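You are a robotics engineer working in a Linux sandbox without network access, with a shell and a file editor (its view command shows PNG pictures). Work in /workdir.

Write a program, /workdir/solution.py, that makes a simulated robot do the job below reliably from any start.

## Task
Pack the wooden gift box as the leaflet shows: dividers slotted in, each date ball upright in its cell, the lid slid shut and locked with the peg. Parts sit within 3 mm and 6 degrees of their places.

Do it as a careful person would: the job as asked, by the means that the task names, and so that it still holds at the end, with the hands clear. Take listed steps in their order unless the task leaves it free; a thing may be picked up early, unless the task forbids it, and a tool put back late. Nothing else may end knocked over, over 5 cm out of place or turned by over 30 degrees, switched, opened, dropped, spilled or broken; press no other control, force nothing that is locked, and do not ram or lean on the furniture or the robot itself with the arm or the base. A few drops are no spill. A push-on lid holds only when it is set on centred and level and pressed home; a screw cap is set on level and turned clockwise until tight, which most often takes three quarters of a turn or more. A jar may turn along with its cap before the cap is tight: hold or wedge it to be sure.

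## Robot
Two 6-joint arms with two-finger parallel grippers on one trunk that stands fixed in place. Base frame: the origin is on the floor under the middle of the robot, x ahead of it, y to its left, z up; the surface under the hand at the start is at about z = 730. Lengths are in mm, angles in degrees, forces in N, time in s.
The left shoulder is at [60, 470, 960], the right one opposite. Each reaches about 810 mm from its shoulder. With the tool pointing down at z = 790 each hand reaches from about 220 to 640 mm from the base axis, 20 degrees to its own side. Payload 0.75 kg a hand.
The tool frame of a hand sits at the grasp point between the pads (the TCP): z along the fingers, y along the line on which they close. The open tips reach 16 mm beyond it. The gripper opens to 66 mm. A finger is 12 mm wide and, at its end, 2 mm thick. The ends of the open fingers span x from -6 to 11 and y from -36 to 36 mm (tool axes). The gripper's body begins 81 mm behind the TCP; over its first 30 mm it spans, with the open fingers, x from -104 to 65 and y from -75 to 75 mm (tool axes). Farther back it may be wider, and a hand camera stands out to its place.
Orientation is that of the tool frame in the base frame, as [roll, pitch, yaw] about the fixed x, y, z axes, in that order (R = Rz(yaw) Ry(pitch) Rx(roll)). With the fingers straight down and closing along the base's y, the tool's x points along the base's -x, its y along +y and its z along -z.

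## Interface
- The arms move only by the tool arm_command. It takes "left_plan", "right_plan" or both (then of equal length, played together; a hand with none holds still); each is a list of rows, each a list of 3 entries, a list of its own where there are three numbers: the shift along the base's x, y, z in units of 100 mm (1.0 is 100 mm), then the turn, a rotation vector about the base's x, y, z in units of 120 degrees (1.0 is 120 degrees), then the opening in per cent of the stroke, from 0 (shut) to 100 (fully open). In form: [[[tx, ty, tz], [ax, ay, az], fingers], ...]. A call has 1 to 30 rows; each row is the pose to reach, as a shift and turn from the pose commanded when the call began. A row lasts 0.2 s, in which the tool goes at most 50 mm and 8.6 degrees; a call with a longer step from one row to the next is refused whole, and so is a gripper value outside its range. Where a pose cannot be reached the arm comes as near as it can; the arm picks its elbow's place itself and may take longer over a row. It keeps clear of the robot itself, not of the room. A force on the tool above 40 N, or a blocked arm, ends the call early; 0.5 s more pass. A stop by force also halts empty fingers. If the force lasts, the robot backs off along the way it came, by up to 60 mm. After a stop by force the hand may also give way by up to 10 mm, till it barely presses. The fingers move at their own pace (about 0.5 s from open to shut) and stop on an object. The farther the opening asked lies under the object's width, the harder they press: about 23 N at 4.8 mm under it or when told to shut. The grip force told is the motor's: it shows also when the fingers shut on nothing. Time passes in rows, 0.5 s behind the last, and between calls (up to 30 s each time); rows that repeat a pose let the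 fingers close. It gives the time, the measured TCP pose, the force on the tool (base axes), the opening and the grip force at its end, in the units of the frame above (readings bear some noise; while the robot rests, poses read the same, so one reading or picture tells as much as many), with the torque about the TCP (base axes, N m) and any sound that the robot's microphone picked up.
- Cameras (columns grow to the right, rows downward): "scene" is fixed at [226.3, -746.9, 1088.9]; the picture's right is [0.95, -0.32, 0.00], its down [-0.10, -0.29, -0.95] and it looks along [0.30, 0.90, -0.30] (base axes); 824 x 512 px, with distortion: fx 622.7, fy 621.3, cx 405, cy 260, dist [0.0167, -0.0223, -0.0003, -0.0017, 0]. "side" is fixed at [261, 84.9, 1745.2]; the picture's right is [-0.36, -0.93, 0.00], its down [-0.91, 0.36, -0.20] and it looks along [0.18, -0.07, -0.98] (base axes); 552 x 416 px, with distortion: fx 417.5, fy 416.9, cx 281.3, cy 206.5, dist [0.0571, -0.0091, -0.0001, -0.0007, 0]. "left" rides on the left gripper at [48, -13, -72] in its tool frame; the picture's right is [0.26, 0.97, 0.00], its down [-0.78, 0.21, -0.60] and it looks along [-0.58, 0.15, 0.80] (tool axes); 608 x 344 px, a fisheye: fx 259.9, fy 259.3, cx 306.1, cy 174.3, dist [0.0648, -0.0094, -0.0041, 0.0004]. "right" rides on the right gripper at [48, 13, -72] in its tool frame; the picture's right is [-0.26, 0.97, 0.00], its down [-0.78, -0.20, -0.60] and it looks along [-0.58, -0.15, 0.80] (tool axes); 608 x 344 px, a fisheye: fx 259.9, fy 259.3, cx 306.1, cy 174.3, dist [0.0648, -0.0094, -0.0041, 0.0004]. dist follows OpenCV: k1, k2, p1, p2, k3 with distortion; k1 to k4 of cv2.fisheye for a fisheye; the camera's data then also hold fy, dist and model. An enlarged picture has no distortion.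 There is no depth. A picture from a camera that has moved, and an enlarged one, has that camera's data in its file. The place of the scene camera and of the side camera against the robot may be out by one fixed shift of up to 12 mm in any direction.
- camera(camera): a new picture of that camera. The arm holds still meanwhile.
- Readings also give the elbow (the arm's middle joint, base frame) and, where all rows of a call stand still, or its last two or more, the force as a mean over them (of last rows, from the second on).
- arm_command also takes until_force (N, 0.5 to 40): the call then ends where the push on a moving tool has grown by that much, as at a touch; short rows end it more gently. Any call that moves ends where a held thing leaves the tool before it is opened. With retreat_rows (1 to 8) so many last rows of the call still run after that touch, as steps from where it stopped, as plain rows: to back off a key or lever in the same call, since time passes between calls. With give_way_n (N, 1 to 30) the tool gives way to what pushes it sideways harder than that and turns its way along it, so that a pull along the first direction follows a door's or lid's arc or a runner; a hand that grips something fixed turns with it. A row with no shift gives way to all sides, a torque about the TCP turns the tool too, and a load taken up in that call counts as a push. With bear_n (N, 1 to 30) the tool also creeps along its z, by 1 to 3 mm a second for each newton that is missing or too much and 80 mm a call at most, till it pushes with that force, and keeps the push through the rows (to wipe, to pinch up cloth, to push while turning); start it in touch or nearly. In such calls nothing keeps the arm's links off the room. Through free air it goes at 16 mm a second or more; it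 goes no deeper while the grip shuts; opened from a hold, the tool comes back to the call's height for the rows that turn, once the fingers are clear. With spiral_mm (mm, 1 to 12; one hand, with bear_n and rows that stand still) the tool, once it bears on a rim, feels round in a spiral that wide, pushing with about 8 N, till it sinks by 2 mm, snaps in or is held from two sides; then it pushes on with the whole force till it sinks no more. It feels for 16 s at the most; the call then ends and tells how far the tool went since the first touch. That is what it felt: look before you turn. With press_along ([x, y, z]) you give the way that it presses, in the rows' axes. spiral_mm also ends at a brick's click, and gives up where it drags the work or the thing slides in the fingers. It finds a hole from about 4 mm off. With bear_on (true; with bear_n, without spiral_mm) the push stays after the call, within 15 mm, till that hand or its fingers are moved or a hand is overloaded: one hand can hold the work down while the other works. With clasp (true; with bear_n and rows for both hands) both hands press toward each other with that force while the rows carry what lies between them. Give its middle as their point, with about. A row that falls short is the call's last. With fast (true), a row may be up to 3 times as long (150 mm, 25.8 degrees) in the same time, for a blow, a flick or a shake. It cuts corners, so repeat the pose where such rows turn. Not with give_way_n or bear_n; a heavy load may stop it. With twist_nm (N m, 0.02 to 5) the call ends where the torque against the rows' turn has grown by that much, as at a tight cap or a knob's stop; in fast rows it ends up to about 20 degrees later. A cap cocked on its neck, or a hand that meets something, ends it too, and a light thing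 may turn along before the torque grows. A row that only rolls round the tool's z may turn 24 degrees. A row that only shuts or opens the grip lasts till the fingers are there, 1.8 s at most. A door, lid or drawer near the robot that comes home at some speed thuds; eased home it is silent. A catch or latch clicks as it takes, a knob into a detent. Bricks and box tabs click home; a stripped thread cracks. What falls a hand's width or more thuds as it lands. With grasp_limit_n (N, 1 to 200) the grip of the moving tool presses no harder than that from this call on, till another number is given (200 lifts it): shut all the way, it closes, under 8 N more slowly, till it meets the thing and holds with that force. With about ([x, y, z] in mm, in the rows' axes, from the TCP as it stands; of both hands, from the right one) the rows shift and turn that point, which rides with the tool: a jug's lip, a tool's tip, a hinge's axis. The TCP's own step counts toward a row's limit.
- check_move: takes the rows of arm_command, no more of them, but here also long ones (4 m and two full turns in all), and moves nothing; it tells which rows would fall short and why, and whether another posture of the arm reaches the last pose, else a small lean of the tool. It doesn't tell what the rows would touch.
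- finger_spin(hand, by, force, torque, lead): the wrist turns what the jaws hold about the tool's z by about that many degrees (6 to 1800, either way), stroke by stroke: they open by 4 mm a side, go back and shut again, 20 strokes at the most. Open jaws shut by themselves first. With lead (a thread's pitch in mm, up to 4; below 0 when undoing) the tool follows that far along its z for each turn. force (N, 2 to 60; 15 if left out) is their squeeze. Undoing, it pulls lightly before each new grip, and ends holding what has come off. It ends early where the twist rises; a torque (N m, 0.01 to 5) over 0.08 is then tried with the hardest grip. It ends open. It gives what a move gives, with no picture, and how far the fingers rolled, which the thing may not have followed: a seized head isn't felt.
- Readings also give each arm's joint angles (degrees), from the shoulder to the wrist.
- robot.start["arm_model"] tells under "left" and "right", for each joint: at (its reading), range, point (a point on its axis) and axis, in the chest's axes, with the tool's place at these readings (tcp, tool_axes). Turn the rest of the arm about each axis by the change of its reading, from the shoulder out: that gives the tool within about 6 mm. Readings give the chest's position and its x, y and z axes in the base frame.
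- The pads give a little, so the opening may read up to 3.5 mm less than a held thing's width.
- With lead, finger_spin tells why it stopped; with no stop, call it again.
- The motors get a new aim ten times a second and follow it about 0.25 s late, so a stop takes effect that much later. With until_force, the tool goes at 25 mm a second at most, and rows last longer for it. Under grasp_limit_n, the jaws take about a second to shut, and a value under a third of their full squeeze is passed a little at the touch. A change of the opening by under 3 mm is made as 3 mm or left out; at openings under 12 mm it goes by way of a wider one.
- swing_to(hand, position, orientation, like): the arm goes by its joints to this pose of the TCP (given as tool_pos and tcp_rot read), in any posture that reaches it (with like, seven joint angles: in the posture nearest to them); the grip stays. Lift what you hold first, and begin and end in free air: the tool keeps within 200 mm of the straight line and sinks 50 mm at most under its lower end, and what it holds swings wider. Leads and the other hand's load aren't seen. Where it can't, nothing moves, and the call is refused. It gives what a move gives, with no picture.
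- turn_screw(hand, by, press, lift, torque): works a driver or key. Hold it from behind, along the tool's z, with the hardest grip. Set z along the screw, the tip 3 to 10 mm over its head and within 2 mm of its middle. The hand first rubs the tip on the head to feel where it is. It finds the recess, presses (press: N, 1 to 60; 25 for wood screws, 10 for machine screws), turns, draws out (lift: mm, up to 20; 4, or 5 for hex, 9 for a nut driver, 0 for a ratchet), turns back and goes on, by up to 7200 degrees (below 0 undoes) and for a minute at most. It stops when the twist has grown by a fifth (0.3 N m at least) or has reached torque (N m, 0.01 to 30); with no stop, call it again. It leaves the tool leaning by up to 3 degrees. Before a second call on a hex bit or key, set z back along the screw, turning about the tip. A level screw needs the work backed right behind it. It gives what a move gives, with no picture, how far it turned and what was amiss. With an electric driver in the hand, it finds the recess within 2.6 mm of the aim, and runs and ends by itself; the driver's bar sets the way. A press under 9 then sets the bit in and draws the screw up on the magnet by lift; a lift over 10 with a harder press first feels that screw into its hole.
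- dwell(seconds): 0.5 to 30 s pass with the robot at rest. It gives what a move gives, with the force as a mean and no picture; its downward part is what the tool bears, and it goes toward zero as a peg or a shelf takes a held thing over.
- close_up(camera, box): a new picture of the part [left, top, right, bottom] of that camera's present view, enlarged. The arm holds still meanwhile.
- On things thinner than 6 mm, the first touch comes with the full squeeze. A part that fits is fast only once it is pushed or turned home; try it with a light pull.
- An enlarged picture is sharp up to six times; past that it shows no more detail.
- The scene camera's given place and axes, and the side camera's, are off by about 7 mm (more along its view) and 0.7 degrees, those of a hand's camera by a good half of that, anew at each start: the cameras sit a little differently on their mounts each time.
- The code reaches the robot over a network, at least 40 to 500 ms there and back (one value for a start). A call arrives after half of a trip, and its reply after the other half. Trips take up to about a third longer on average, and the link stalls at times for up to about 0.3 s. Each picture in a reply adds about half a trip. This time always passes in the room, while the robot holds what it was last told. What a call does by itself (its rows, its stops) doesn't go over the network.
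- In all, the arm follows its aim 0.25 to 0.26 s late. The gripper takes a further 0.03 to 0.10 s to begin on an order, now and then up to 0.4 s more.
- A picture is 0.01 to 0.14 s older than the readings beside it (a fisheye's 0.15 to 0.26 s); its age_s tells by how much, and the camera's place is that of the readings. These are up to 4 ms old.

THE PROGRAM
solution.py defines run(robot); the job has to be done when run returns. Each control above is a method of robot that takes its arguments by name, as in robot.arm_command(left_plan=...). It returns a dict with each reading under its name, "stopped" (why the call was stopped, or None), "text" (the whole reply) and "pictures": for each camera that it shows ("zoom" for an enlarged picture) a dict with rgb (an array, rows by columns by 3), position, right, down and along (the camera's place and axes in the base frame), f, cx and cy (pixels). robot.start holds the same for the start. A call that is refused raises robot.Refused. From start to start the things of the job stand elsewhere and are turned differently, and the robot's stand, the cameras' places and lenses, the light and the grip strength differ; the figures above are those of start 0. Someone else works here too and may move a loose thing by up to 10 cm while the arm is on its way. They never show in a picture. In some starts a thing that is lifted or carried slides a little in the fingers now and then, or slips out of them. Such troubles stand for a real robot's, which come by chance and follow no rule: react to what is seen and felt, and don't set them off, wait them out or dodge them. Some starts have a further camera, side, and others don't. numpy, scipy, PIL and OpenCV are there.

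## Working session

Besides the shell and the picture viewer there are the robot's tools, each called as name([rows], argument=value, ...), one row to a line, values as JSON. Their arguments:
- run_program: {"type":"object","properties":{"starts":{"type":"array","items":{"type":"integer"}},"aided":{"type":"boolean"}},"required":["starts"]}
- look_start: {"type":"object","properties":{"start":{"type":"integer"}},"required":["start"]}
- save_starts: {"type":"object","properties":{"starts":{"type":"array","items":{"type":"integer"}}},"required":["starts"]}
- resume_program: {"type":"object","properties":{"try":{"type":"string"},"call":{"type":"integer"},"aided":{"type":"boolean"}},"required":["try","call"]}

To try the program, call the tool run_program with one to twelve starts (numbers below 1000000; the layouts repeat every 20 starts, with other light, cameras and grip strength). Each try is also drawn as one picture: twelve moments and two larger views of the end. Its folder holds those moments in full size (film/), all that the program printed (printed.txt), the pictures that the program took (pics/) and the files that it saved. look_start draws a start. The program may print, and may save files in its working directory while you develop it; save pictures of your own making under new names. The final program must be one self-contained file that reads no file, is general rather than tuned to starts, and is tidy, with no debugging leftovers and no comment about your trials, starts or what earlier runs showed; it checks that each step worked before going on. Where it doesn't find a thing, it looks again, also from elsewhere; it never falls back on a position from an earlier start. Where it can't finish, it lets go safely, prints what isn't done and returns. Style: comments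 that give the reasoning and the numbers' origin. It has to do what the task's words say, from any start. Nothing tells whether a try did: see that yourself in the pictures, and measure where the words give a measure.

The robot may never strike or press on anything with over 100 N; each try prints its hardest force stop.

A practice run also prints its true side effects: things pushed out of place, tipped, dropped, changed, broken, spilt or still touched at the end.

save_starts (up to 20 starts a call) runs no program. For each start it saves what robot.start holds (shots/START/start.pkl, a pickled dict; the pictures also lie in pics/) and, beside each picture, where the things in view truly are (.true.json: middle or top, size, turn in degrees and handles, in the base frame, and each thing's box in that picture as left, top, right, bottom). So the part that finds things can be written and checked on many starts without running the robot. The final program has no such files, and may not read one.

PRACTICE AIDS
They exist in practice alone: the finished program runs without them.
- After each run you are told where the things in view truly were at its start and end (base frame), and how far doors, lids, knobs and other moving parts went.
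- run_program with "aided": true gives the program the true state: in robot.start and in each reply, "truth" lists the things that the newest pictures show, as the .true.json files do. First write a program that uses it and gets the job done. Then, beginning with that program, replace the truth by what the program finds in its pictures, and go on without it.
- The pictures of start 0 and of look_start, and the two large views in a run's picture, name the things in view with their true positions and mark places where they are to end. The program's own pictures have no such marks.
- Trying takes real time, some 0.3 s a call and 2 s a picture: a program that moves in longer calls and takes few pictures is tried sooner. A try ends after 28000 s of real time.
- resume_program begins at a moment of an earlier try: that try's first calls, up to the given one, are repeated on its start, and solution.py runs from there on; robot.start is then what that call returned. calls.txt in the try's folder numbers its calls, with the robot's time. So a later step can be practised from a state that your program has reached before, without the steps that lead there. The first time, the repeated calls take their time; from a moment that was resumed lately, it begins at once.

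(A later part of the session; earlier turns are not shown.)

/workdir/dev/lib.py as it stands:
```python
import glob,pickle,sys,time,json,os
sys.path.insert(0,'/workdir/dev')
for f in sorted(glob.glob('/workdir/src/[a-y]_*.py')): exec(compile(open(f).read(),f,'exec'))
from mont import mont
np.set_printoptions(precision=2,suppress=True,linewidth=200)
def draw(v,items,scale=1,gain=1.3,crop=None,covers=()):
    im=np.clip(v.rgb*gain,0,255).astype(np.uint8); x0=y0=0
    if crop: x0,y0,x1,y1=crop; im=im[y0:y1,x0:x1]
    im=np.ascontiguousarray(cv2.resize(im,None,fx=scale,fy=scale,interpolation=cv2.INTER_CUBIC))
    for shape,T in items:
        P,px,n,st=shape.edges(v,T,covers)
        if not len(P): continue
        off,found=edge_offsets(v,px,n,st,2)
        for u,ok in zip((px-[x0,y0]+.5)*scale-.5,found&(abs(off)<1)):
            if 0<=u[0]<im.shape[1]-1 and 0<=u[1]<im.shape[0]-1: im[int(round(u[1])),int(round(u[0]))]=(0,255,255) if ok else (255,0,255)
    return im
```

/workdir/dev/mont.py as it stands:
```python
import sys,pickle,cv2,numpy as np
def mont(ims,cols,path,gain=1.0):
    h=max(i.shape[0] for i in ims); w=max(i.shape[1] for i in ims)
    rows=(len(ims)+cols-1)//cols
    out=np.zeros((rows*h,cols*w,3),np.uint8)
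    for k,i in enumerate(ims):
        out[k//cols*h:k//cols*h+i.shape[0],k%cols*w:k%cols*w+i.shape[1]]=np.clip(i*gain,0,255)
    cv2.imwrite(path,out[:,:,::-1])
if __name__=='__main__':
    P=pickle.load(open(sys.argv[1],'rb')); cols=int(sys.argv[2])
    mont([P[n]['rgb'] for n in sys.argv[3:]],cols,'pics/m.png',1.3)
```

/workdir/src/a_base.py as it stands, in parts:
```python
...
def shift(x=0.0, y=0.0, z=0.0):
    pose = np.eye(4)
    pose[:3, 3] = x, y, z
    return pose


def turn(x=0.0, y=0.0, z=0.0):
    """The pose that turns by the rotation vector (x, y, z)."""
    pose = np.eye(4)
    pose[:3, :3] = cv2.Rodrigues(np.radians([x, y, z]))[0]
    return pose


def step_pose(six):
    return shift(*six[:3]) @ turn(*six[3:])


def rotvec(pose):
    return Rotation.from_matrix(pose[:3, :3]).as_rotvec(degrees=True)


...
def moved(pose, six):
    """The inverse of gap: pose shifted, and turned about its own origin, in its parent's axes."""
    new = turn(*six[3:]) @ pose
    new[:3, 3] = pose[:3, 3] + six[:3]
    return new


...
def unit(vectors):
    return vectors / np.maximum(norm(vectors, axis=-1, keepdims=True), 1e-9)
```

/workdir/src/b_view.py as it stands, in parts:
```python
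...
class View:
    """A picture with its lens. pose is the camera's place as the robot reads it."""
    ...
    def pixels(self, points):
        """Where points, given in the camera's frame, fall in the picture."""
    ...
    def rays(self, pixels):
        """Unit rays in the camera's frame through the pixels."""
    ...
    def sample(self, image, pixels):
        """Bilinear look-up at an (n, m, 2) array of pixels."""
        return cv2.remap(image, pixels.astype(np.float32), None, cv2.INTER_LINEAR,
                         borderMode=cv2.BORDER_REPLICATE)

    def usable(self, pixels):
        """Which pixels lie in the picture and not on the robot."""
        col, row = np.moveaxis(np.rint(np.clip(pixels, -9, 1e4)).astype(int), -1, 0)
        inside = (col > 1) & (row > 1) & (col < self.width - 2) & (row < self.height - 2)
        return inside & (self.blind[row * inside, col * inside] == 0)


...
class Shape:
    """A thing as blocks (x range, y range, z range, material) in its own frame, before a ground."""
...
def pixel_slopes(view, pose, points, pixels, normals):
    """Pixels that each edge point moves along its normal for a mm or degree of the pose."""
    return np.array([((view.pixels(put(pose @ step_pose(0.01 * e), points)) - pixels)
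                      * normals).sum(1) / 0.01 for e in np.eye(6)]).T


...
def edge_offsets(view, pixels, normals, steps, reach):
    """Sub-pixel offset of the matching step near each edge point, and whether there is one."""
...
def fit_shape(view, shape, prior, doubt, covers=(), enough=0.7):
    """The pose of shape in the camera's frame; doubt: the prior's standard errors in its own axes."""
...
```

View /workdir/pics/m.png

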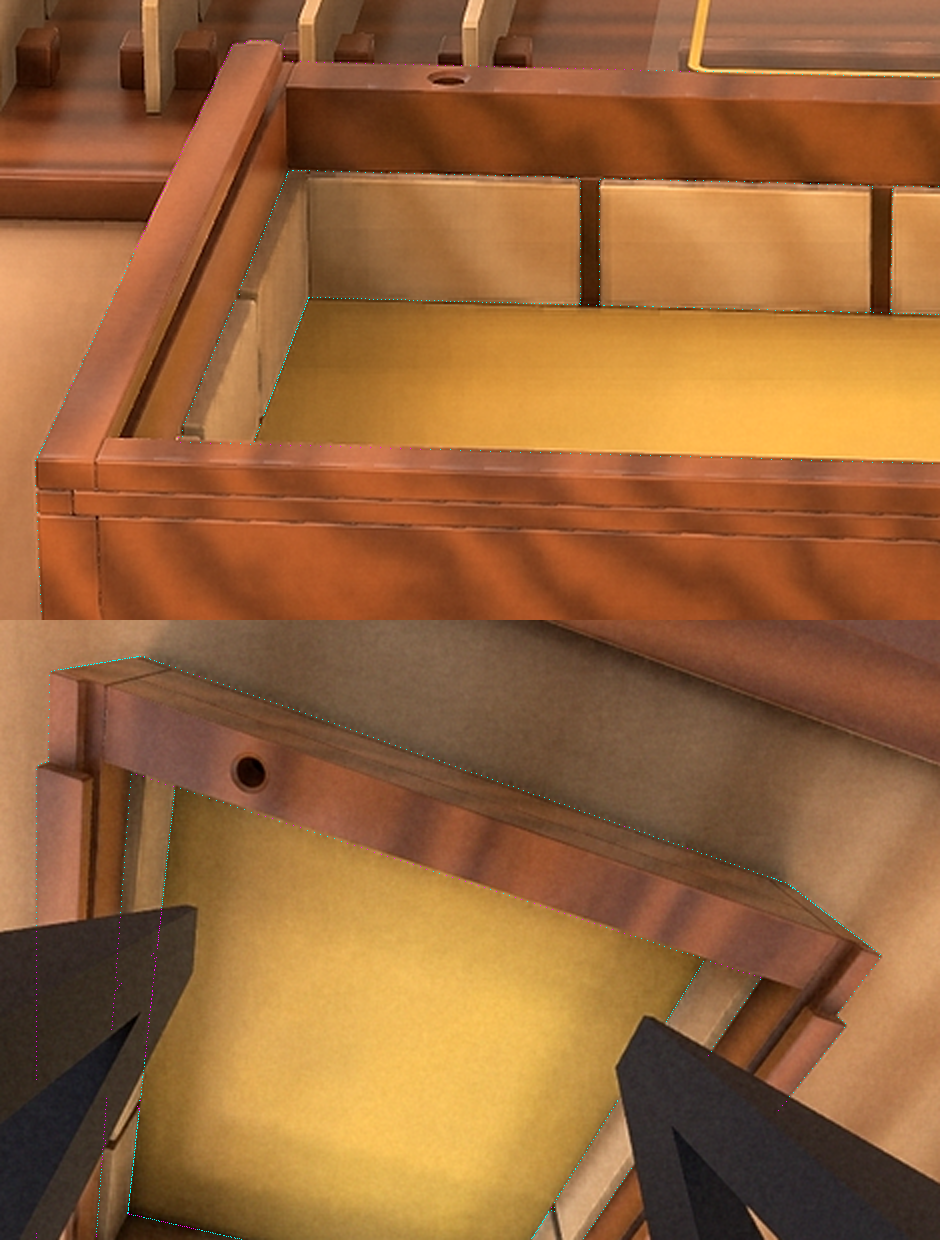

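```bash
cd /workdir; cat > src/c_shapes.py <<'EOF'


# ---------------------------------------------------------------- the things

# The box's frame lies on the table under the middle of the inside: x toward the far wall, y toward
# the low wall that the lid comes in over. Sizes are measured in hand camera pictures.
INSIDE_X, INSIDE_Y = 82.0, 91.0
FLOOR_Z, LINER_Z, SILL_Z, RIM_Z = 6.0, 30.0, 46.0, 55.0
SLOT_X, SLOT_Y = 26.5, 29.5


def box_blocks():
    """The empty box as it looks: its rounded edges show about 0.7 mm lower than the faces lie."""
    x, y, liner, slot = 81.7, 90.8, 3.6, 1.9
    blocks = [((-91, 91), (-99.9, 105.1), (0, 5), WALNUT),
              ((liner - x, x - liner), (liner - y, y - liner), (5, 5.9), FELT),
              ((-91, 91), (-99.9, -y), (0, 54.2), WALNUT),
              ((-91, 91), (y, 105.1), (0, 45.3), WALNUT)]
    for s in (-1, 1):
        blocks += [((s * x, s * 91), (-99.9, 89.5), (0, 54.2), WALNUT),
                   ((s * 86, s * 91), (89.5, 105.1), (0, 49.2), WALNUT)]
        for span in ((-x, -SLOT_X - slot), (slot - SLOT_X, SLOT_X - slot), (SLOT_X + slot, x)):
            blocks.append((span, (s * (y - liner), s * y), (5.9, 29.3), BIRCH))
        for span in ((-y, -SLOT_Y - slot), (slot - SLOT_Y, SLOT_Y - slot), (SLOT_Y + slot, y)):
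            blocks.append(((s * (x - liner), s * x), span, (5.9, 29.3), BIRCH))
    return blocks
EOF
cat > src/d_arm.py <<'EOF'


# ---------------------------------------------------------------- the arms

DOWN = turn(y=180)  # the tool with its fingers straight down, closing along y
STROKE = 66.0
JOINTS = [0, 1, 3, 4, 5, 6]  # the third of the seven readings belongs to no joint


class Chain:
    """An arm's kinematics, from the model that the robot gives."""

    def __init__(self, start, side):
        model = start["arm_model"][side]
        chest = shift(*start["chest position"])
        self.rest = np.array(model["at"])[JOINTS]
        self.range = np.array(model["range"])[JOINTS]
        self.points = put(chest, model["point"])[JOINTS]
        self.axes = unit(np.array(model["axis"])[JOINTS])
        self.tool = chest @ shift(*model["tcp"])
        self.tool[:3, :3] = Rotation.from_matrix(np.array(model["tool_axes"]).T).as_matrix()

    def forward(self, angles):
        """The tool's pose and its Jacobian (mm and degrees for each degree of a joint)."""
        pose, axes, points = np.eye(4), [], []
        for axis, point, angle in zip(self.axes, self.points, angles - self.rest):
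            axes.append(pose[:3, :3] @ axis)
            points.append(put(pose, point))
            pose = pose @ shift(*point) @ turn(*(axis * angle)) @ shift(*-point)
        pose = pose @ self.tool
        return pose, np.c_[np.radians(np.cross(axes, pose[:3, 3] - np.array(points))), axes].T

    def inverse(self, goal, angles):
        """Joint angles for the pose, from a guess; None where the arm is too short."""
        angles = np.array(angles, float)
        for _ in range(40):
            pose, jacobian = self.forward(angles)
            error = gap(goal, pose)
            if np.abs(error).max() < 1e-3:
                return angles
            change = np.linalg.solve(jacobian.T @ jacobian + 1e-4 * np.eye(6), jacobian.T @ error)
            angles += change * min(1, 12 / np.abs(change).max())
        return None


class Arm:
    """One arm, steered joint by joint so that friction is made up for.

    A soft joint stops short of its command by a lag that depends on the way it came. The lag for
    either way is learnt from every free move and added to the commands.
    """

    def __init__(self, robot, side):
        self.robot, self.side = robot, side
        self.chain = Chain(robot.start, side)
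        self.read(robot.start)
        self.command = self.pose
        self.fingers = 100.0
        self.play = np.array([0.18, 0.8, 0.5, 0.25, 0.25, 0.15])  # half the dead band, degrees
        self.bias = np.zeros(6)  # its middle

    def read(self, reply):
        self.reply = reply
        self.pose = shift(*reply[self.side + "_tool_pos"])
        self.pose[:3, :3] = Rotation.from_euler(
            "xyz", reply[self.side + "_tcp_rot"], degrees=True).as_matrix()
        # The pose is told more finely than the joint angles are.
        told = np.array(reply[self.side + "_joint angles"])[JOINTS]
        fine = self.chain.inverse(self.pose, told)
        self.angles = told if fine is None else fine
        self.opening = reply[self.side + "_opening"]

    def swing(self, goal):
        """Go to a pose given outright; after that the commanded pose is known exactly."""
        reply = self.robot.swing_to(
            hand=self.side, position=goal[:3, 3].tolist(),
            orientation=Rotation.from_matrix(goal[:3, :3]).as_euler("xyz", degrees=True).tolist())
        self.command = goal
        self.read(reply)

    def send(self, poses, **options):
        """Command the poses, one a row."""
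        for first in range(0, len(poses), 30):
            batch = poses[first:first + 30]
            gaps = [gap(pose, self.command) for pose in batch]
            rows = [[(g[:3] / 100).tolist(), (g[3:] / 120).tolist(), self.fingers] for g in gaps]
            self.read(self.robot.arm_command(**{self.side + "_plan": rows}, **options))
            self.command = batch[-1]
            if self.reply["stopped"]:
                break

    def follow(self, path, learn=True):
        """Run through rows of joint angles, each joint's command led by its lag."""
        rows, lead, last = [], np.zeros(6), self.angles
        for angles in path:
            # Moves under a quarter of an encoder step (0.09 degrees) aren't worth setting off.
            change = angles - last
            lead = np.where(np.abs(change) > 0.02, np.sign(change), lead)
            last = np.where(np.abs(change) > 0.02, angles, last)
            rows.append(angles + self.bias + lead * self.play)
        # Once the arm has caught up, the command goes back to mid-band, where it doesn't creep.
        before, pulled = self.angles, rows[-1]
        rows += [pulled, pulled, path[-1] + self.bias]
        self.send([self.chain.forward(row)[0] for row in rows])
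        self.dbg = (lead, pulled - self.angles, self.angles - before)

    def line(self, goal, pace=30.0):
        """Joint angles along the straight line to goal, pace mm or 5 degrees a row at most."""
        six = gap(goal, self.pose)
        count = int(max(1, np.ceil(norm(six[:3]) / pace), np.ceil(norm(six[3:]) / 5)))
        path, angles = [], self.angles
        for k in range(1, count + 1):
            angles = self.chain.inverse(moved(self.pose, six * k / count), angles)
            path.append(angles)
        return path

    def move(self, goal, pace=30.0):
        self.follow(self.line(goal, pace))

    def grip(self, opening, **options):
        self.fingers = 100 * opening / STROKE
        self.send([self.command] * 3, **options)

    def view(self, box=None):
        if box is None:
            return View(self.robot.camera(camera=self.side)["pictures"][self.side])
        return View(self.robot.close_up(camera=self.side, box=box)["pictures"]["zoom"])
EOF
cat > dev/mk.sh <<'EOF'
#!/bin/bash
# usage: mk.sh experiment.py  -> solution.py = library + experiment
cat /workdir/src/[a-y]_*.py "$@" > /workdir/solution.py
EOF
chmod +x dev/mk.sh; cat > dev/e1.py <<'EOF'
import pickle
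np.set_printoptions(precision=2,suppress=True,linewidth=200)
def run(robot):
    out={'pics':{},'log':[],'start':{k:v for k,v in robot.start.items() if k!='pictures'}}
    L=Arm(robot,'left'); R=Arm(robot,'right')
    def shot(name,A,box=None,cam=None):
        cam=cam or A.side
        r=robot.camera(camera=cam) if box is None else robot.close_up(camera=cam,box=box)
        out['pics'][name]=dict(list(r['pictures'].values())[0],pose=A.pose,opening=A.opening)
    L.swing(shift(400,100,950)@DOWN); R.swing(shift(420,-300,900)@DOWN)
    print(L.reply['text'][:100], gap(L.pose,L.command), gap(R.pose,R.command))
    for A in (L,R):
        for o in (66,44,22,0):
            A.grip(o); shot(f'{A.side}{o}',A); shot(f'{A.side}{o}z',A,[180,60,440,260])
        A.grip(66)
    t=[t for t in robot.start['truth'] if 'box' in t['name']][0]
    W=shift(t['centre'][0],t['centre'][1],730)@turn(z=t['yaw']+90)@shift(0,-2.5,0)
    S=Shape(box_blocks())
    G=shift(440,130,860)@turn(z=-90)@DOWN
    L.move(G); rng=np.random.default_rng(0)
    for i in range(36):
        g=moved(G,rng.normal(size=6)*[1,1,1,.2,.2,.3]*(6 if i<12 else 1.5))
        L.move(g); v=L.view(); f=fit_shape(v,S,inv(v.pose)@W,[8,8,6,2,2,2] if i==0 else [2,2,2,1,1,1]); W=v.pose@f.pose
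        out['log'].append(dict(g=g,pose=L.pose,dbg=L.dbg,W=W,cam=v.pose,share=f.share))
    pickle.dump(out,open('out.pkl','wb'))
EOF
dev/mk.sh dev/e1.py
```

```text
(no output)
```

run_program(starts=[9,17], aided=true)

```text
start 9: the program ran to its end; ended at 96 s after 101 calls; force stops 0; side effects: none; picture: runs/005_start9/film.png
truly, at the start (base frame, mm): wooden gift box middle [474.0, 68.0, 757.0], turned -94.0 degrees; long divider middle [401.0, 326.0, 752.0], turned -93.0 degrees; short divider middle [338.0, 329.0, 752.0], turned -93.0 degrees; long divider middle [433.0, 324.0, 752.0], turned -93.0 degrees; short divider middle [369.0, 327.0, 752.0], turned -93.0 degrees; coconut date ball middle [438.0, -146.0, 756.0], turned -88.0 degrees; coconut date ball middle [440.0, -216.0, 756.0], turned -88.0 degrees; coconut date ball middle [442.0, -286.0, 756.0], turned -88.0 degrees; pistachio date ball middle [513.0, -144.0, 756.0], turned -88.0 degrees; pistachio date ball middle [515.0, -214.0, 756.0], turned -88.0 degrees; pistachio date ball middle [517.0, -284.0, 756.0], turned -88.0 degrees; cocoa date ball middle [588.0, -142.0, 756.0], turned -88.0 degrees; cocoa date ball middle [590.0, -212.0, 756.0], turned -88.0 degrees; cocoa date ball middle [592.0, -282.0, 756.0], turned -88.0 degrees; sliding window lid middle [552.0, 319.0, 757.0], turned -93.0 degrees; brass peg middle [377.0, -302.0, 760.0], turned -88.0 degrees
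truly, at the end (base frame, mm): wooden gift box middle [474.0, 68.0, 757.0], turned -94.0 degrees; long divider middle [401.0, 326.0, 752.0], turned -93.0 degrees; short divider middle [338.0, 329.0, 752.0], turned -93.0 degrees; long divider middle [433.0, 324.0, 752.0], turned -93.0 degrees; short divider middle [369.0, 327.0, 752.0], turned -93.0 degrees; coconut date ball middle [438.0, -146.0, 756.0], turned -88.0 degrees; coconut date ball middle [440.0, -216.0, 756.0], turned -88.0 degrees; coconut date ball middle [442.0, -286.0, 756.0], turned -88.0 degrees; pistachio date ball middle [513.0, -144.0, 756.0], turned -88.0 degrees; pistachio date ball middle [515.0, -214.0, 756.0], turned -88.0 degrees; pistachio date ball middle [517.0, -284.0, 756.0], turned -88.0 degrees; cocoa date ball middle [588.0, -142.0, 756.0], turned -88.0 degrees; cocoa date ball middle [590.0, -212.0, 756.0], turned -88.0 degrees; cocoa date ball middle [592.0, -282.0, 756.0], turned -88.0 degrees; sliding window lid middle [552.0, 319.0, 757.0], turned -93.0 degrees; brass peg middle [377.0, -302.0, 760.0], turned -88.0 degrees
clock: 1.3
left_tool_pos: [400.8, 101.9, 947.5]
left_tcp_rot: [179.7, -0.3, -179.8]
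left_contact_for [ 0.8  1.9 -2.5  0.3  0.3  0.2] [-0.8  0.2 -0.8 -0.3  0.3  0.1]

start 17: the program ran to its end; ended at 104 s after 101 calls; force stops 0; side effects: none; picture: runs/005_start17/film.png
truly, at the start (base frame, mm): wooden gift box middle [497.0, 79.0, 757.0], turned -91.0 degrees; long divider middle [403.0, 326.0, 752.0], turned -90.0 degrees; short divider middle [339.0, 326.0, 752.0], turned -90.0 degrees; long divider middle [435.0, 326.0, 752.0], turned -90.0 degrees; short divider middle [371.0, 326.0, 752.0], turned -90.0 degrees; coconut date ball middle [426.0, -156.0, 756.0], turned -91.0 degrees; coconut date ball middle [425.0, -226.0, 756.0], turned -91.0 degrees; coconut date ball middle [424.0, -296.0, 756.0], turned -91.0 degrees; pistachio date ball middle [501.0, -157.0, 756.0], turned -91.0 degrees; pistachio date ball middle [500.0, -227.0, 756.0], turned -91.0 degrees; pistachio date ball middle [499.0, -297.0, 756.0], turned -91.0 degrees; cocoa date ball middle [576.0, -158.0, 756.0], turned -91.0 degrees; cocoa date ball middle [575.0, -228.0, 756.0], turned -91.0 degrees; cocoa date ball middle [574.0, -298.0, 756.0], turned -91.0 degrees; sliding window lid middle [554.0, 326.0, 757.0], turned -90.0 degrees; brass peg middle [359.0, -310.0, 760.0], turned -91.0 degrees
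truly, at the end (base frame, mm): wooden gift box middle [497.0, 79.0, 757.0], turned -91.0 degrees; long divider middle [403.0, 326.0, 752.0], turned -90.0 degrees; short divider middle [339.0, 326.0, 752.0], turned -90.0 degrees; long divider middle [435.0, 326.0, 752.0], turned -90.0 degrees; short divider middle [371.0, 326.0, 752.0], turned -90.0 degrees; coconut date ball middle [426.0, -156.0, 756.0], turned -91.0 degrees; coconut date ball middle [425.0, -226.0, 756.0], turned -91.0 degrees; coconut date ball middle [424.0, -296.0, 756.0], turned -91.0 degrees; pistachio date ball middle [501.0, -157.0, 756.0], turned -91.0 degrees; pistachio date ball middle [500.0, -227.0, 756.0], turned -91.0 degrees; pistachio date ball middle [499.0, -297.0, 756.0], turned -91.0 degrees; cocoa date ball middle [576.0, -158.0, 756.0], turned -91.0 degrees; cocoa date ball middle [575.0, -228.0, 756.0], turned -91.0 degrees; cocoa date ball middle [574.0, -298.0, 756.0], turned -91.0 degrees; sliding window lid middle [554.0, 326.0, 757.0], turned -90.0 degrees; brass peg middle [359.0, -310.0, 760.0], turned -91.0 degrees
clock: 1.1
left_tool_pos: [399.6, 101.2, 947.0]
left_tcp_rot: [179.6, -0.4, -179.9]
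left_contact_for [-0.4  1.2 -3.   0.4  0.4  0.1] [-0.7 -0.5 -1.3  0.   0.4  0. ]
```

```bash
cd /workdir; cat > dev/a2.py <<'EOF'
from lib import *
for run in ['005_start9','005_start17']:
    o=pickle.load(open(f'runs/{run}/out.pkl','rb')); K=Chain(o['start'],'left')
    E=np.array([gap(l['pose'],l['g']) for l in o['log']]); print('track err mean',E.mean(0),'sd big',E[:12].std(0),'sd small',E[12:].std(0))
    W0=o['log'][-1]['W']
    # true tool error: tool pose in box frame (read camera-tool link) against the reading
    E=np.array([gap(W0@inv(l['W'])@l['pose'],l['pose']) for l in o['log']]); print('true-read sd big',E[:12].std(0),'small',E[12:].std(0), 'share',np.min([l['share'] for l in o['log']]))
    Q=[];DQ=[]
    for l,e in zip(o['log'],E):
        q=K.inverse(l['pose'],[48,40,70,0,70,-45]); Q.append(np.linalg.solve(K.forward(q)[1],e))
    Q=np.array(Q); lead=np.array([l['dbg'][0] for l in o['log']]); lag=np.array([l['dbg'][1] for l in o['log']]); mv=np.array([l['dbg'][2] for l in o['log']])
    for j in range(6):
        a=(lead[:,j]>0)&(mv[:,j]>.15); b=(lead[:,j]<0)&(mv[:,j]<-.15)
        print(j,'lag+ %.2f(%.2f) lag- %.2f(%.2f)'%(lag[a,j].mean(),lag[a,j].std(),lag[b,j].mean(),lag[b,j].std()),' true-read + %.2f(%.2f) - %.2f(%.2f)'%(Q[a,j].mean(),Q[a,j].std(),Q[b,j].mean(),Q[b,j].std()))
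    print({n:p['opening'] for n,p in o['pics'].items() if 'z' not in n})
    print((inv(o['log'][0]['pose'])@o['log'][0]['cam']).round(3))
P=o['pics']; mont([P[n]['rgb'] for n in ['left66','left0','right66','right22']],2,'pics/m.png',1.5)
EOF
python3 dev/a2.py
```

```text
track err mean [-2.63  2.59 -9.39  0.8   0.89 -0.01] sd big [0.99 0.99 2.01 0.22 0.18 0.18] sd small [0.93 1.02 3.28 0.29 0.3  0.13]
true-read sd big [0.33 0.5  0.23 0.07 0.16 0.06] small [0.27 0.28 0.26 0.06 0.12 0.06] share 0.8256704980842912
0 lag+ 0.12(0.04) lag- -0.10(0.07)  true-read + 0.12(0.05) - 0.04(0.06)
1 lag+ -0.36(0.08) lag- -2.02(0.17)  true-read + 0.04(0.02) - 0.14(0.10)
2 lag+ -0.13(0.17) lag- -0.82(0.19)  true-read + -0.10(0.25) - -0.00(0.15)
3 lag+ 0.16(0.07) lag- -0.16(0.09)  true-read + -0.09(0.10) - -0.12(0.12)
4 lag+ 0.23(0.19) lag- -0.10(0.14)  true-read + -0.10(0.20) - -0.00(0.27)
5 lag+ 0.18(0.12) lag- -0.15(0.15)  true-read + 0.18(0.12) - 0.06(0.12)
{'left66': 66.0, 'left44': 43.9, 'left22': 22.1, 'left0': 0.0, 'right66': 66.0, 'right44': 43.9, 'right22': 22.1, 'right0': 0.0}
[[  0.26  -0.78  -0.57  48.64]
 [  0.97   0.21   0.15 -13.14]
 [  0.    -0.59   0.8  -72.57]
 [  0.     0.     0.     1.  ]]
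track err mean [-2.4   2.47 -9.83  0.85  0.91  0.02] sd big [0.93 1.13 1.4  0.17 0.19 0.17] sd small [0.98 0.92 3.24 0.31 0.27 0.14]
true-read sd big [0.24 0.21 0.21 0.06 0.1  0.03] small [0.12 0.13 0.13 0.04 0.05 0.02] share 0.7852062588904695
0 lag+ 0.13(0.07) lag- -0.10(0.11)  true-read + -0.02(0.02) - -0.01(0.03)
1 lag+ -0.32(0.07) lag- -2.07(0.09)  true-read + -0.08(0.02) - -0.04(0.08)
2 lag+ 0.03(0.16) lag- -0.77(0.20)  true-read + 0.03(0.17) - 0.07(0.10)
3 lag+ 0.22(0.08) lag- -0.17(0.11)  true-read + 0.04(0.03) - 0.04(0.04)
4 lag+ 0.19(0.18) lag- -0.17(0.13)  true-read + -0.05(0.11) - -0.01(0.20)
5 lag+ 0.11(0.14) lag- -0.18(0.12)  true-read + -0.05(0.05) - -0.02(0.07)
{'left66': 66.0, 'left44': 44.0, 'left22': 21.9, 'left0': 0.0, 'right66': 66.0, 'right44': 44.0, 'right22': 21.9, 'right0': 0.0}
[[  0.26  -0.78  -0.58  48.92]
 [  0.97   0.2    0.15 -13.37]
 [ -0.    -0.6    0.8  -72.61]
 [  0.     0.     0.     1.  ]]
```

View /workdir/pics/m.png

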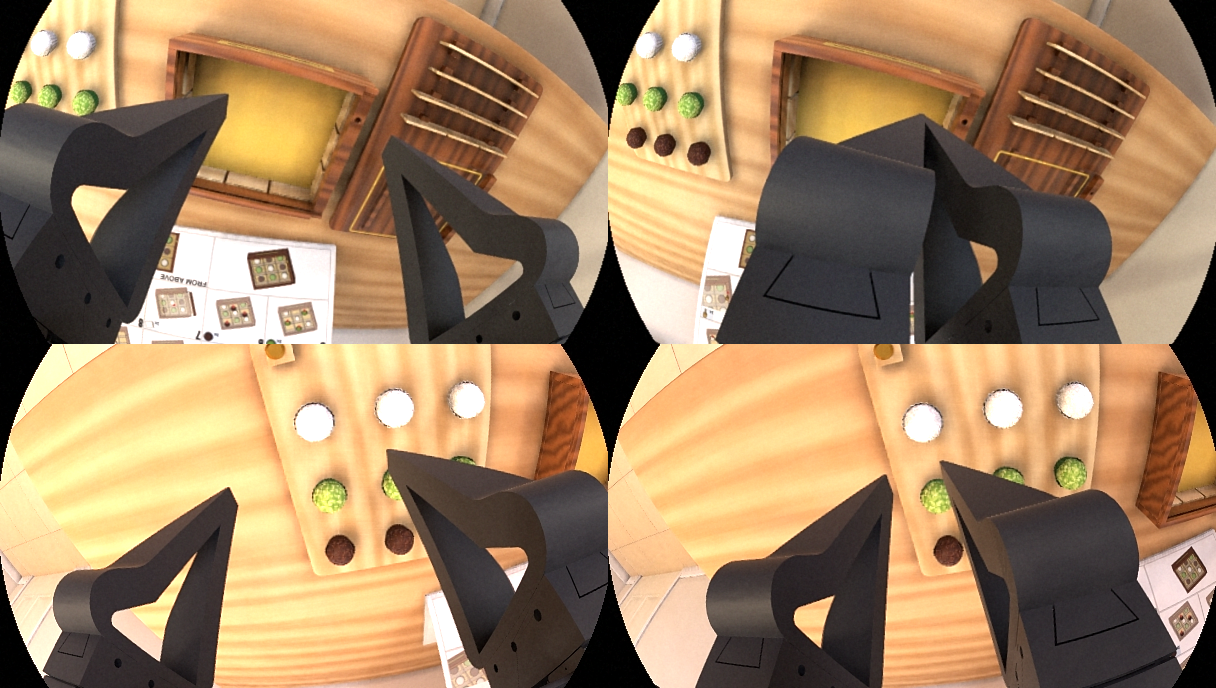

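```bash
cd /workdir; cat > dev/fing.py <<'EOF'
from lib import *
sets=[]
for run in ['005_start9','005_start17']:
    P=pickle.load(open(f'runs/{run}/out.pkl','rb'))['pics']
    for side in('left','right'):
        L=[(View(P[f'{side}{o}{z}']),o) for o in(66,44,22) for z in('','z')]
        sets.append((side,inv(P[side+'66']['pose'])@L[0][0].pose,L))
for i in range(20):
    s=pickle.load(open(f'shots/{i}/start.pkl','rb'))
    for side in('left','right'):
        A=shift(*s[side+'_tool_pos']); A[:3,:3]=Rotation.from_euler('xyz',s[side+'_tcp_rot'],degrees=True).as_matrix()
        v=View(s['pictures'][side]); sets.append((side,inv(A)@v.pose,[(v,66)]))
for side in('left','right'):
    M=np.array([np.r_[m[:3,3],rotvec(m)] for s,m,_ in sets[4:] if s==side]); print(side,M.mean(0),M.std(0))
side,M,L=sets[2]; v=L[0][0]
def back(px,y):
    r=M[:3,:3]@v.rays(np.array(px,float)); return M[:3,3]+r*(y-M[1,3])/r[1]
print(back((227,94),-33),back((228,114),-33),back((128,322),-33),back((383,155),33),back((420,343),33))
def tri(a,b):
    # same point on both fingers (mirror image)
    ra,rb=(M[:3,:3]@v.rays(np.array(p,float)) for p in(a,b)); m=np.array([1,-1,1])
    t=np.linalg.lstsq(np.c_[ra*m,-rb],M[:3,3]-M[:3,3]*m,rcond=None)[0]; return (M[:3,3]+ra*t[0])*m,M[:3,3]+rb*t[1]
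print('tip',tri((227,94),(388,137)),'\nbulge top',tri((80,113),(515,215)),'\nbulge',tri((52,165),(545,250)),'\n hole',tri((60,261),(516,315)))
pickle.dump(sets,open('/tmp/fsets.pkl','wb'))
P=pickle.load(open(f'runs/005_start17/out.pkl','rb'))['pics']
mont([P['left66z']['rgb'],P['left22z']['rgb']],2,'pics/m.png',1.8)
EOF
python3 dev/fing.py
```

```text
left [ 48.59 -12.78 -72.45 -31.14 -23.99  72.45] [0.54 0.67 0.16 0.06 0.06 0.05]
right [ 48.22  12.8  -72.68 -25.67 -33.37 100.79] [0.29 0.27 0.13 0.05 0.07 0.05]
[ 10.94 -33.    20.34] [ -0.45 -33.    26.72] [ -3.17 -33.   -58.77] [ 2.54 33.   16.41] [ -8.73  33.   -54.3 ]
tip (array([11.29, 32.81, 19.49]), array([ 9.87, 32.71, 18.93])) 
bulge top (array([ 23.99,  51.77, -33.58]), array([ 22.46,  51.64, -34.43])) 
bulge (array([ 28.17,  39.21, -53.11]), array([ 28.7 ,  39.18, -52.5 ])) 
 hole (array([ 17.14,  37.8 , -59.69]), array([ 17.18,  37.8 , -59.59]))
```

View /workdir/pics/m.png

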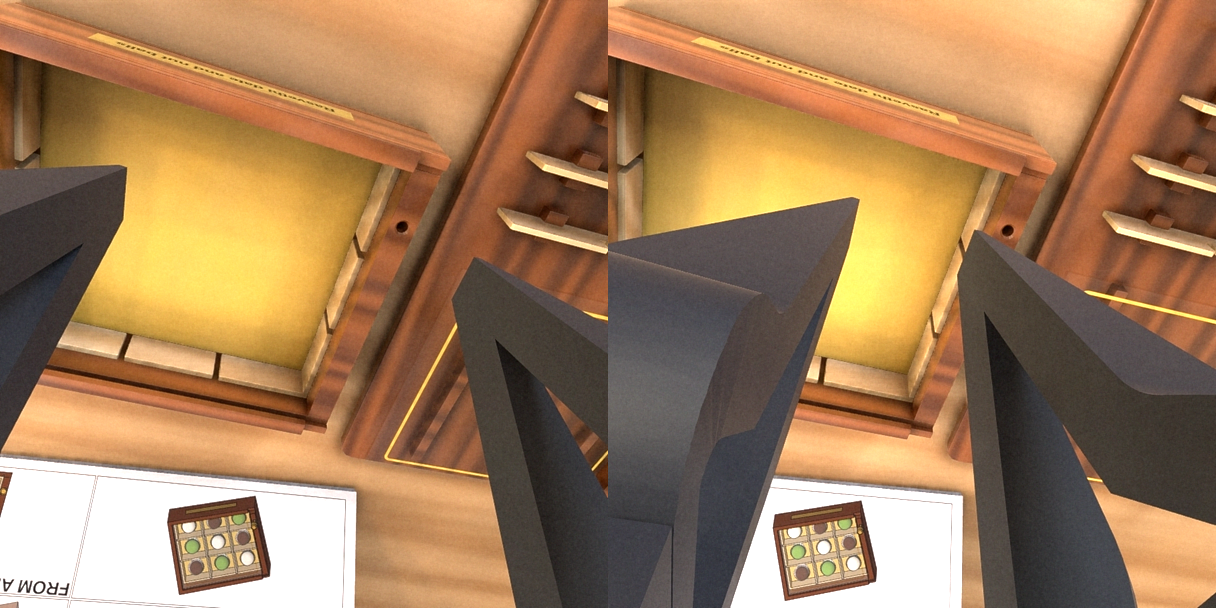

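```bash
cd /workdir; cat > dev/fing2.py <<'EOF'
from lib import *
sets=pickle.load(open('/tmp/fsets.pkl','rb')) if False else None
exec(open('dev/fing.py').read().split('for side in(\'left\',\'right\'):\n    M=')[0].replace('from lib import *',''))
STEP=np.log(np.array([150,105,70.])+8)-np.log(np.array([45,45,46.])+8)
class Outline:
    def __init__(s,d,o):
        A=(d['xa'],0,d['za']);B=(d['xb'],0,d['za']);C=(d['xa'],d['t'],d['za']);E=(d['xe'],d['ye'],-15);F=(d['xf'],0,-25)
        P=[];T=[];I=[]
        for sg in(-1,1):
            f=lambda p:np.array([p[0],sg*(p[1]+o/2),p[2]],float)
            for a,b,n in((C,E,24),(A,B,8),(B,F,24)):
                a,b=f(a),f(b); P+=[a+(b-a)*t for t in np.linspace(.1,.92,n)]; T+=[unit(b-a)]*n; I+=[f((4,3,0))]*n
        s.points=np.array(P); s.along=np.array(T); s.inside=np.array(I)
    def edges(s,v,T,covers=()):
        px=v.pixels(put(T,s.points)); n=unit(v.pixels(put(T,s.points+.1*s.along))-px)[:,::-1]*(1,-1)
        n*=np.sign((n*(px-v.pixels(put(T,s.inside)))).sum(1))[:,None]
        return s.points,px,n,np.tile(STEP,(len(px),1))
D=dict(xa=7,xb=-4,za=16,t=2,xe=17,ye=13,xf=-7); free=list(D)
for _,_,L in sets:
    for v,o in L: v.blind[:]=0
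noms=[inv(M) for _,M,_ in sets]
poses=[fit_shape(L[0][0],Outline(D,66),T,[3,3,3,.3,.3,.3]).pose for T,(_,_,L) in zip(noms,sets)]
doubt=np.array([2.5,2.5,2.5,.3,.3,.3])
for it in range(8):
    rows=[];ys=[];nd=len(free);N=nd+6*len(sets)
    for j,((side,M,L),T) in enumerate(zip(sets,poses)):
        for v,o in L:
            S=Outline(D,o); P,px,n,st=S.edges(v,T); off,found=edge_offsets(v,px,n,st,6 if it<3 else 3); found&=v.usable(px)
            J=pixel_slopes(v,T,P,px,n); A=np.zeros((len(P),N)); A[:,nd+6*j:nd+6*j+6]=J
            for i,k in enumerate(free):
                d=dict(D); d[k]+=1e-3; A[:,i]=((Outline(d,o).points-P)/1e-3*J[:,:3]).sum(1)
            rows.append(A[found]); ys.append(off[found])
    A=np.vstack(rows); y=np.concatenate(ys); x=np.zeros(N)
    back=np.concatenate([np.r_[(inv(T)@T0)[:3,3],rotvec(inv(T)@T0)] for T,T0 in zip(poses,noms)]); pw=np.tile(doubt**-2,len(sets))
    for _ in range(5):
        w=1/(1+((y-A@x)/0.7)**2); H=A.T@(A*w[:,None])+np.diag(np.r_[np.ones(nd)*.01,pw]); x=np.linalg.solve(H,A.T@(w*y)+np.r_[np.zeros(nd),pw*back])
    for i,k in enumerate(free): D[k]+=x[i]
    poses=[T@step_pose(x[nd+6*j:nd+6*j+6]) for j,T in enumerate(poses)]
    if it==3: poses=[fit_shape(L[0][0],Outline(D,66),T,[3,3,3,.3,.3,.3]).pose for T,(_,_,L) in zip(noms,sets)]
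    print(np.median(abs(y-A@x)).round(3),len(y),{k:round(float(v),2) for k,v in D.items()})
b=back.reshape(-1,6); print(b[:8],b.mean(0),b.std(0))
for j in range(4):
    print([np.r_[(inv(poses[j])@f.pose)[:3,3],f.share].round(2).tolist() for f in [fit_shape(v,Outline(D,o),noms[j],[3,3,3,.3,.3,.3]) for v,o in sets[j][2][:4]]])
print([round(float(fit_shape(L[0][0],Outline(D,66),T,[3,3,3,.3,.3,.3]).share),2) for T,(_,_,L) in zip(noms,sets)])
EOF
python3 dev/fing2.py
```

```text
0.422 6491 {'xa': 9.77, 'xb': -0.46, 'za': 14.69, 't': -0.45, 'xe': 15.78, 'ye': 13.2, 'xf': -7.11}
0.387 6864 {'xa': 9.69, 'xb': 0.02, 'za': 15.11, 't': 0.39, 'xe': 15.94, 'ye': 12.8, 'xf': -7.2}
0.389 6871 {'xa': 9.61, 'xb': 0.08, 'za': 15.23, 't': 0.53, 'xe': 15.85, 'ye': 13.11, 'xf': -7.26}
0.362 6562 {'xa': 9.58, 'xb': 0.1, 'za': 15.25, 't': 0.59, 'xe': 15.78, 'ye': 13.31, 'xf': -7.29}
0.358 6349 {'xa': 9.85, 'xb': 0.23, 'za': 15.1, 't': -0.13, 'xe': 15.97, 'ye': 12.72, 'xf': -7.41}
0.36 6465 {'xa': 9.74, 'xb': 0.2, 'za': 15.09, 't': 0.2, 'xe': 15.87, 'ye': 13.05, 'xf': -7.35}
0.36 6514 {'xa': 9.67, 'xb': 0.15, 'za': 15.11, 't': 0.46, 'xe': 15.79, 'ye': 13.28, 'xf': -7.27}
0.359 6504 {'xa': 9.65, 'xb': 0.15, 'za': 15.13, 't': 0.5, 'xe': 15.76, 'ye': 13.38, 'xf': -7.27}
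[[ 2.4  -1.85  0.71 -0.06  0.27  0.26]
 [ 0.52 -0.48 -3.9  -0.27 -0.02  0.08]
 [-2.07 -0.22 -3.18  0.07  0.   -0.18]
 [ 3.66 -0.77 -4.05 -0.2   0.46 -0.01]
 [-2.96  3.04 -1.1   0.52  0.02 -0.06]
 [ 1.59 -0.69  0.57 -0.6   0.22  0.13]
 [-0.78  1.11  0.07  0.45 -0.17  0.35]
 [ 3.98  0.1   0.64 -0.42  0.16  0.23]] [-0.    0.22  0.   -0.06  0.    0.16] [2.84 2.32 3.66 0.45 0.15 0.25]
[[-0.27, -0.33, 0.68, 0.82], [-0.62, -0.03, 1.64, 0.71], [0.39, -0.11, -1.16, 0.79], [-0.18, 0.28, 0.56, 0.72]]
[[0.02, 0.15, -0.89, 0.92], [-0.49, 0.26, 1.31, 0.77], [0.67, -0.07, -2.37, 0.71], [0.96, 0.85, -2.76, 0.75]]
[[-0.44, -0.44, 1.51, 0.88], [-0.77, -0.11, 2.37, 0.76], [0.46, -0.59, -1.49, 0.79], [-0.22, 0.22, 0.64, 0.68]]
[[0.06, 0.3, -0.83, 0.88], [-0.65, 0.16, 1.7, 0.78], [0.92, 0.09, -2.78, 0.72], [-0.23, -0.2, 0.83, 0.79]]
[0.82, 0.92, 0.88, 0.88, 0.85, 0.95, 0.86, 0.94, 0.84, 0.97, 0.86, 0.78, 0.77, 0.81, 0.75, 0.82, 0.71, 0.88, 0.8, 0.88, 0.91, 0.88, 0.79, 0.92, 0.75, 0.85, 0.78, 0.88, 0.79, 0.88, 0.73, 0.95, 0.83, 0.9, 0.84, 0.91, 0.75, 0.86, 0.8, 0.95, 0.91, 0.96, 0.84, 0.87]
```

```bash
cd /workdir; sed -i "s/A=(d\['xa'\],0,d\['za'\]);B=(d\['xb'\],0,d\['za'\])/A=(d['xa'],d['ya'],d['za']);B=(d['xb'],d['ya'],d['zb'])/; s/F=(d\['xf'\],0,-25)/F=(d['xf'],d['yf'],-25)/; s/D=dict(xa=7,xb=-4,za=16,t=2,xe=17,ye=13,xf=-7)/D=dict(xa=9.6,xb=0,za=16,zb=16,t=1,xe=16,ye=13,xf=-7,ya=0,yf=0)/; s/^    print(np.median/    if it in(3,7): print(np.median/" dev/fing2.py; cat >> dev/fing2.py <<'EOF'
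for v,o in sets[2][2]:
    S=Outline(D,o); P,px,n,st=S.edges(v,poses[2]); off,found=edge_offsets(v,px,n,st,3); off=np.where(found&v.usable(px),off,np.nan)
    print(o,v.fisheye,np.array([np.nanmedian(off[a:b]) for s in(0,56) for a,b in((s,s+8),(s+16,s+24),(s+24,s+32),(s+32,s+40),(s+48,s+56))]))
EOF
python3 dev/fing2.py 2>&1 | grep -v -i warn
```

```text
0.301 6941 {'xa': 9.28, 'xb': -0.61, 'za': 16.0, 'zb': 15.93, 't': 0.96, 'xe': 15.35, 'ye': 14.79, 'xf': -14.35, 'ya': 0.34, 'yf': 3.89}
0.3 6942 {'xa': 9.28, 'xb': -0.61, 'za': 15.99, 'zb': 15.93, 't': 0.96, 'xe': 15.35, 'ye': 14.79, 'xf': -14.35, 'ya': 0.34, 'yf': 3.89}
[[ 2.82 -2.39 -0.06  0.03  0.05  0.14]
 [ 0.9  -0.16 -4.79  0.02 -0.15  0.17]
 [-1.54 -0.98 -4.76 -0.23 -0.08 -0.48]
 [ 4.34 -0.26 -5.62  0.24  0.35  0.2 ]
 [-3.07  2.44 -1.04 -0.11 -0.1  -0.22]
 [ 1.58 -0.01  0.55  0.04  0.2   0.45]
 [-0.84  0.48  0.16 -0.22 -0.22  0.03]
 [ 3.97  0.65  0.77  0.02  0.18  0.46]] [-0.    0.22  0.   -0.03 -0.    0.17] [2.95 2.28 3.95 0.14 0.14 0.3 ]
[[0.34, -0.34, -0.89, 0.98], [-0.04, -0.03, 0.19, 0.9], [0.44, -0.34, -1.38, 0.96], [-0.03, 0.03, 0.07, 0.91]]
[[0.45, -0.07, -1.93, 0.91], [-0.05, -0.04, 0.23, 0.87], [0.81, 0.09, -2.81, 0.83], [-0.0, 0.0, 0.12, 0.91]]
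[[0.34, -0.47, -0.82, 0.93], [-0.06, -0.03, 0.38, 0.74], [0.26, -0.48, -0.89, 0.96], [-0.13, -0.03, 0.34, 0.9]]
[[0.53, -0.02, -1.85, 0.97], [-0.03, -0.04, 0.19, 0.95], [0.79, 0.02, -2.43, 0.9], [-0.04, -0.03, 0.22, 0.96]]
[0.98, 0.91, 0.93, 0.97, 0.94, 0.97, 0.92, 0.93, 0.88, 0.9, 0.95, 0.84, 1.0, 0.88, 0.92, 0.94, 0.97, 0.94, 0.96, 0.95, 0.95, 0.88, 0.99, 0.96, 0.96, 0.91, 0.87, 0.89, 0.85, 0.89, 0.94, 0.94, 0.96, 0.87, 0.9, 0.99, 0.87, 0.92, 0.92, 0.98, 0.93, 0.93, 0.88, 0.91]
66 True [ 0.31  0.56 -1.75 -1.48 -1.11  0.34 -0.07 -0.49  0.48  0.36]
66 False [ 0.2   1.28 -0.89  0.01  0.2   0.21 -0.29 -1.59  0.85  0.46]
44 True [-0.27  0.2  -1.32 -1.26 -1.02  0.19 -0.11  0.1   0.64  0.28]
44 False [-0.35  0.21  0.07  0.37  0.22  0.08  0.29 -0.6   0.85  0.38]
22 True [-0.31 -0.37 -0.82 -0.99 -1.63  0.26 -0.02 -0.49  0.15 -0.04]
22 False [-0.39 -0.39  0.97  0.8   0.07  0.35  0.26 -0.83  0.63  0.02]
```

```bash
cd /workdir; cat > dev/a3.py <<'EOF'
from lib import *
for run,nm,zs in(('005_start17','left44',None),('005_start9','right44',None)):
    P=pickle.load(open(f'runs/{run}/out.pkl','rb'))['pics']
    f,z=View(P[nm]),View(P[nm+'z'])
    g=np.stack(np.meshgrid(np.arange(608.),np.arange(608.)),-1)
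    w=f.sample(f.rgb,f.pixels(z.rays(g)))
    a=cv2.GaussianBlur(z.rgb.astype(np.float32).sum(2),(0,0),2.0); b=cv2.GaussianBlur(w.astype(np.float32).sum(2),(0,0),1.5)
    print(z.focal,z.centre)
    for y in range(0,608-150,150):
        row=[]
        for x in range(0,608-150,150):
            M=np.eye(2,3,dtype=np.float32)
            try: c,M=cv2.findTransformECC(a[y:y+150,x:x+150],b[y:y+150,x:x+150],M,cv2.MOTION_TRANSLATION); row.append('(%5.2f %5.2f)'%tuple(M[:,2]))
            except Exception: row.append('   x   ')
        print(*row)
    if nm=='left44':
        c=lambda im:cv2.resize(im[150:330,90:290],None,fx=3,fy=3,interpolation=cv2.INTER_NEAREST)
        mont([c(z.rgb),c(w)],2,'pics/m.png',1.5)
EOF
python3 dev/a3.py
```

```text
[532.6 532.6] [293.2 340.2]
( 0.66  0.10) (-0.94 -0.68) (-0.92 -1.05) (-0.10 -0.63)
( 0.09 -0.91) (-1.18 -1.25) (-1.78 -1.15) (-1.07 -0.80)
(-1.03 -1.14) (-1.05 -1.09) (-1.07 -1.25) (-0.21 -0.77)
(-0.70 -1.98) (-0.81 -1.44) (-0.72 -1.99) (-0.87 -0.74)
[532.6 532.6] [293.2 340.2]
( 0.19  1.86) (-0.82 -1.44) (-0.53 -0.94) (-0.04 -0.58)
(-0.87 -0.68) (-1.05 -0.58) (-0.76 -0.54) ( 0.68 -0.36)
(-1.22 -0.60) (-1.33 -0.37) (-0.80 -0.93) (-0.00  0.26)
(-0.19 -1.75) (-1.21 -1.15) (-1.25 -1.11) (-1.40 -2.47)
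```

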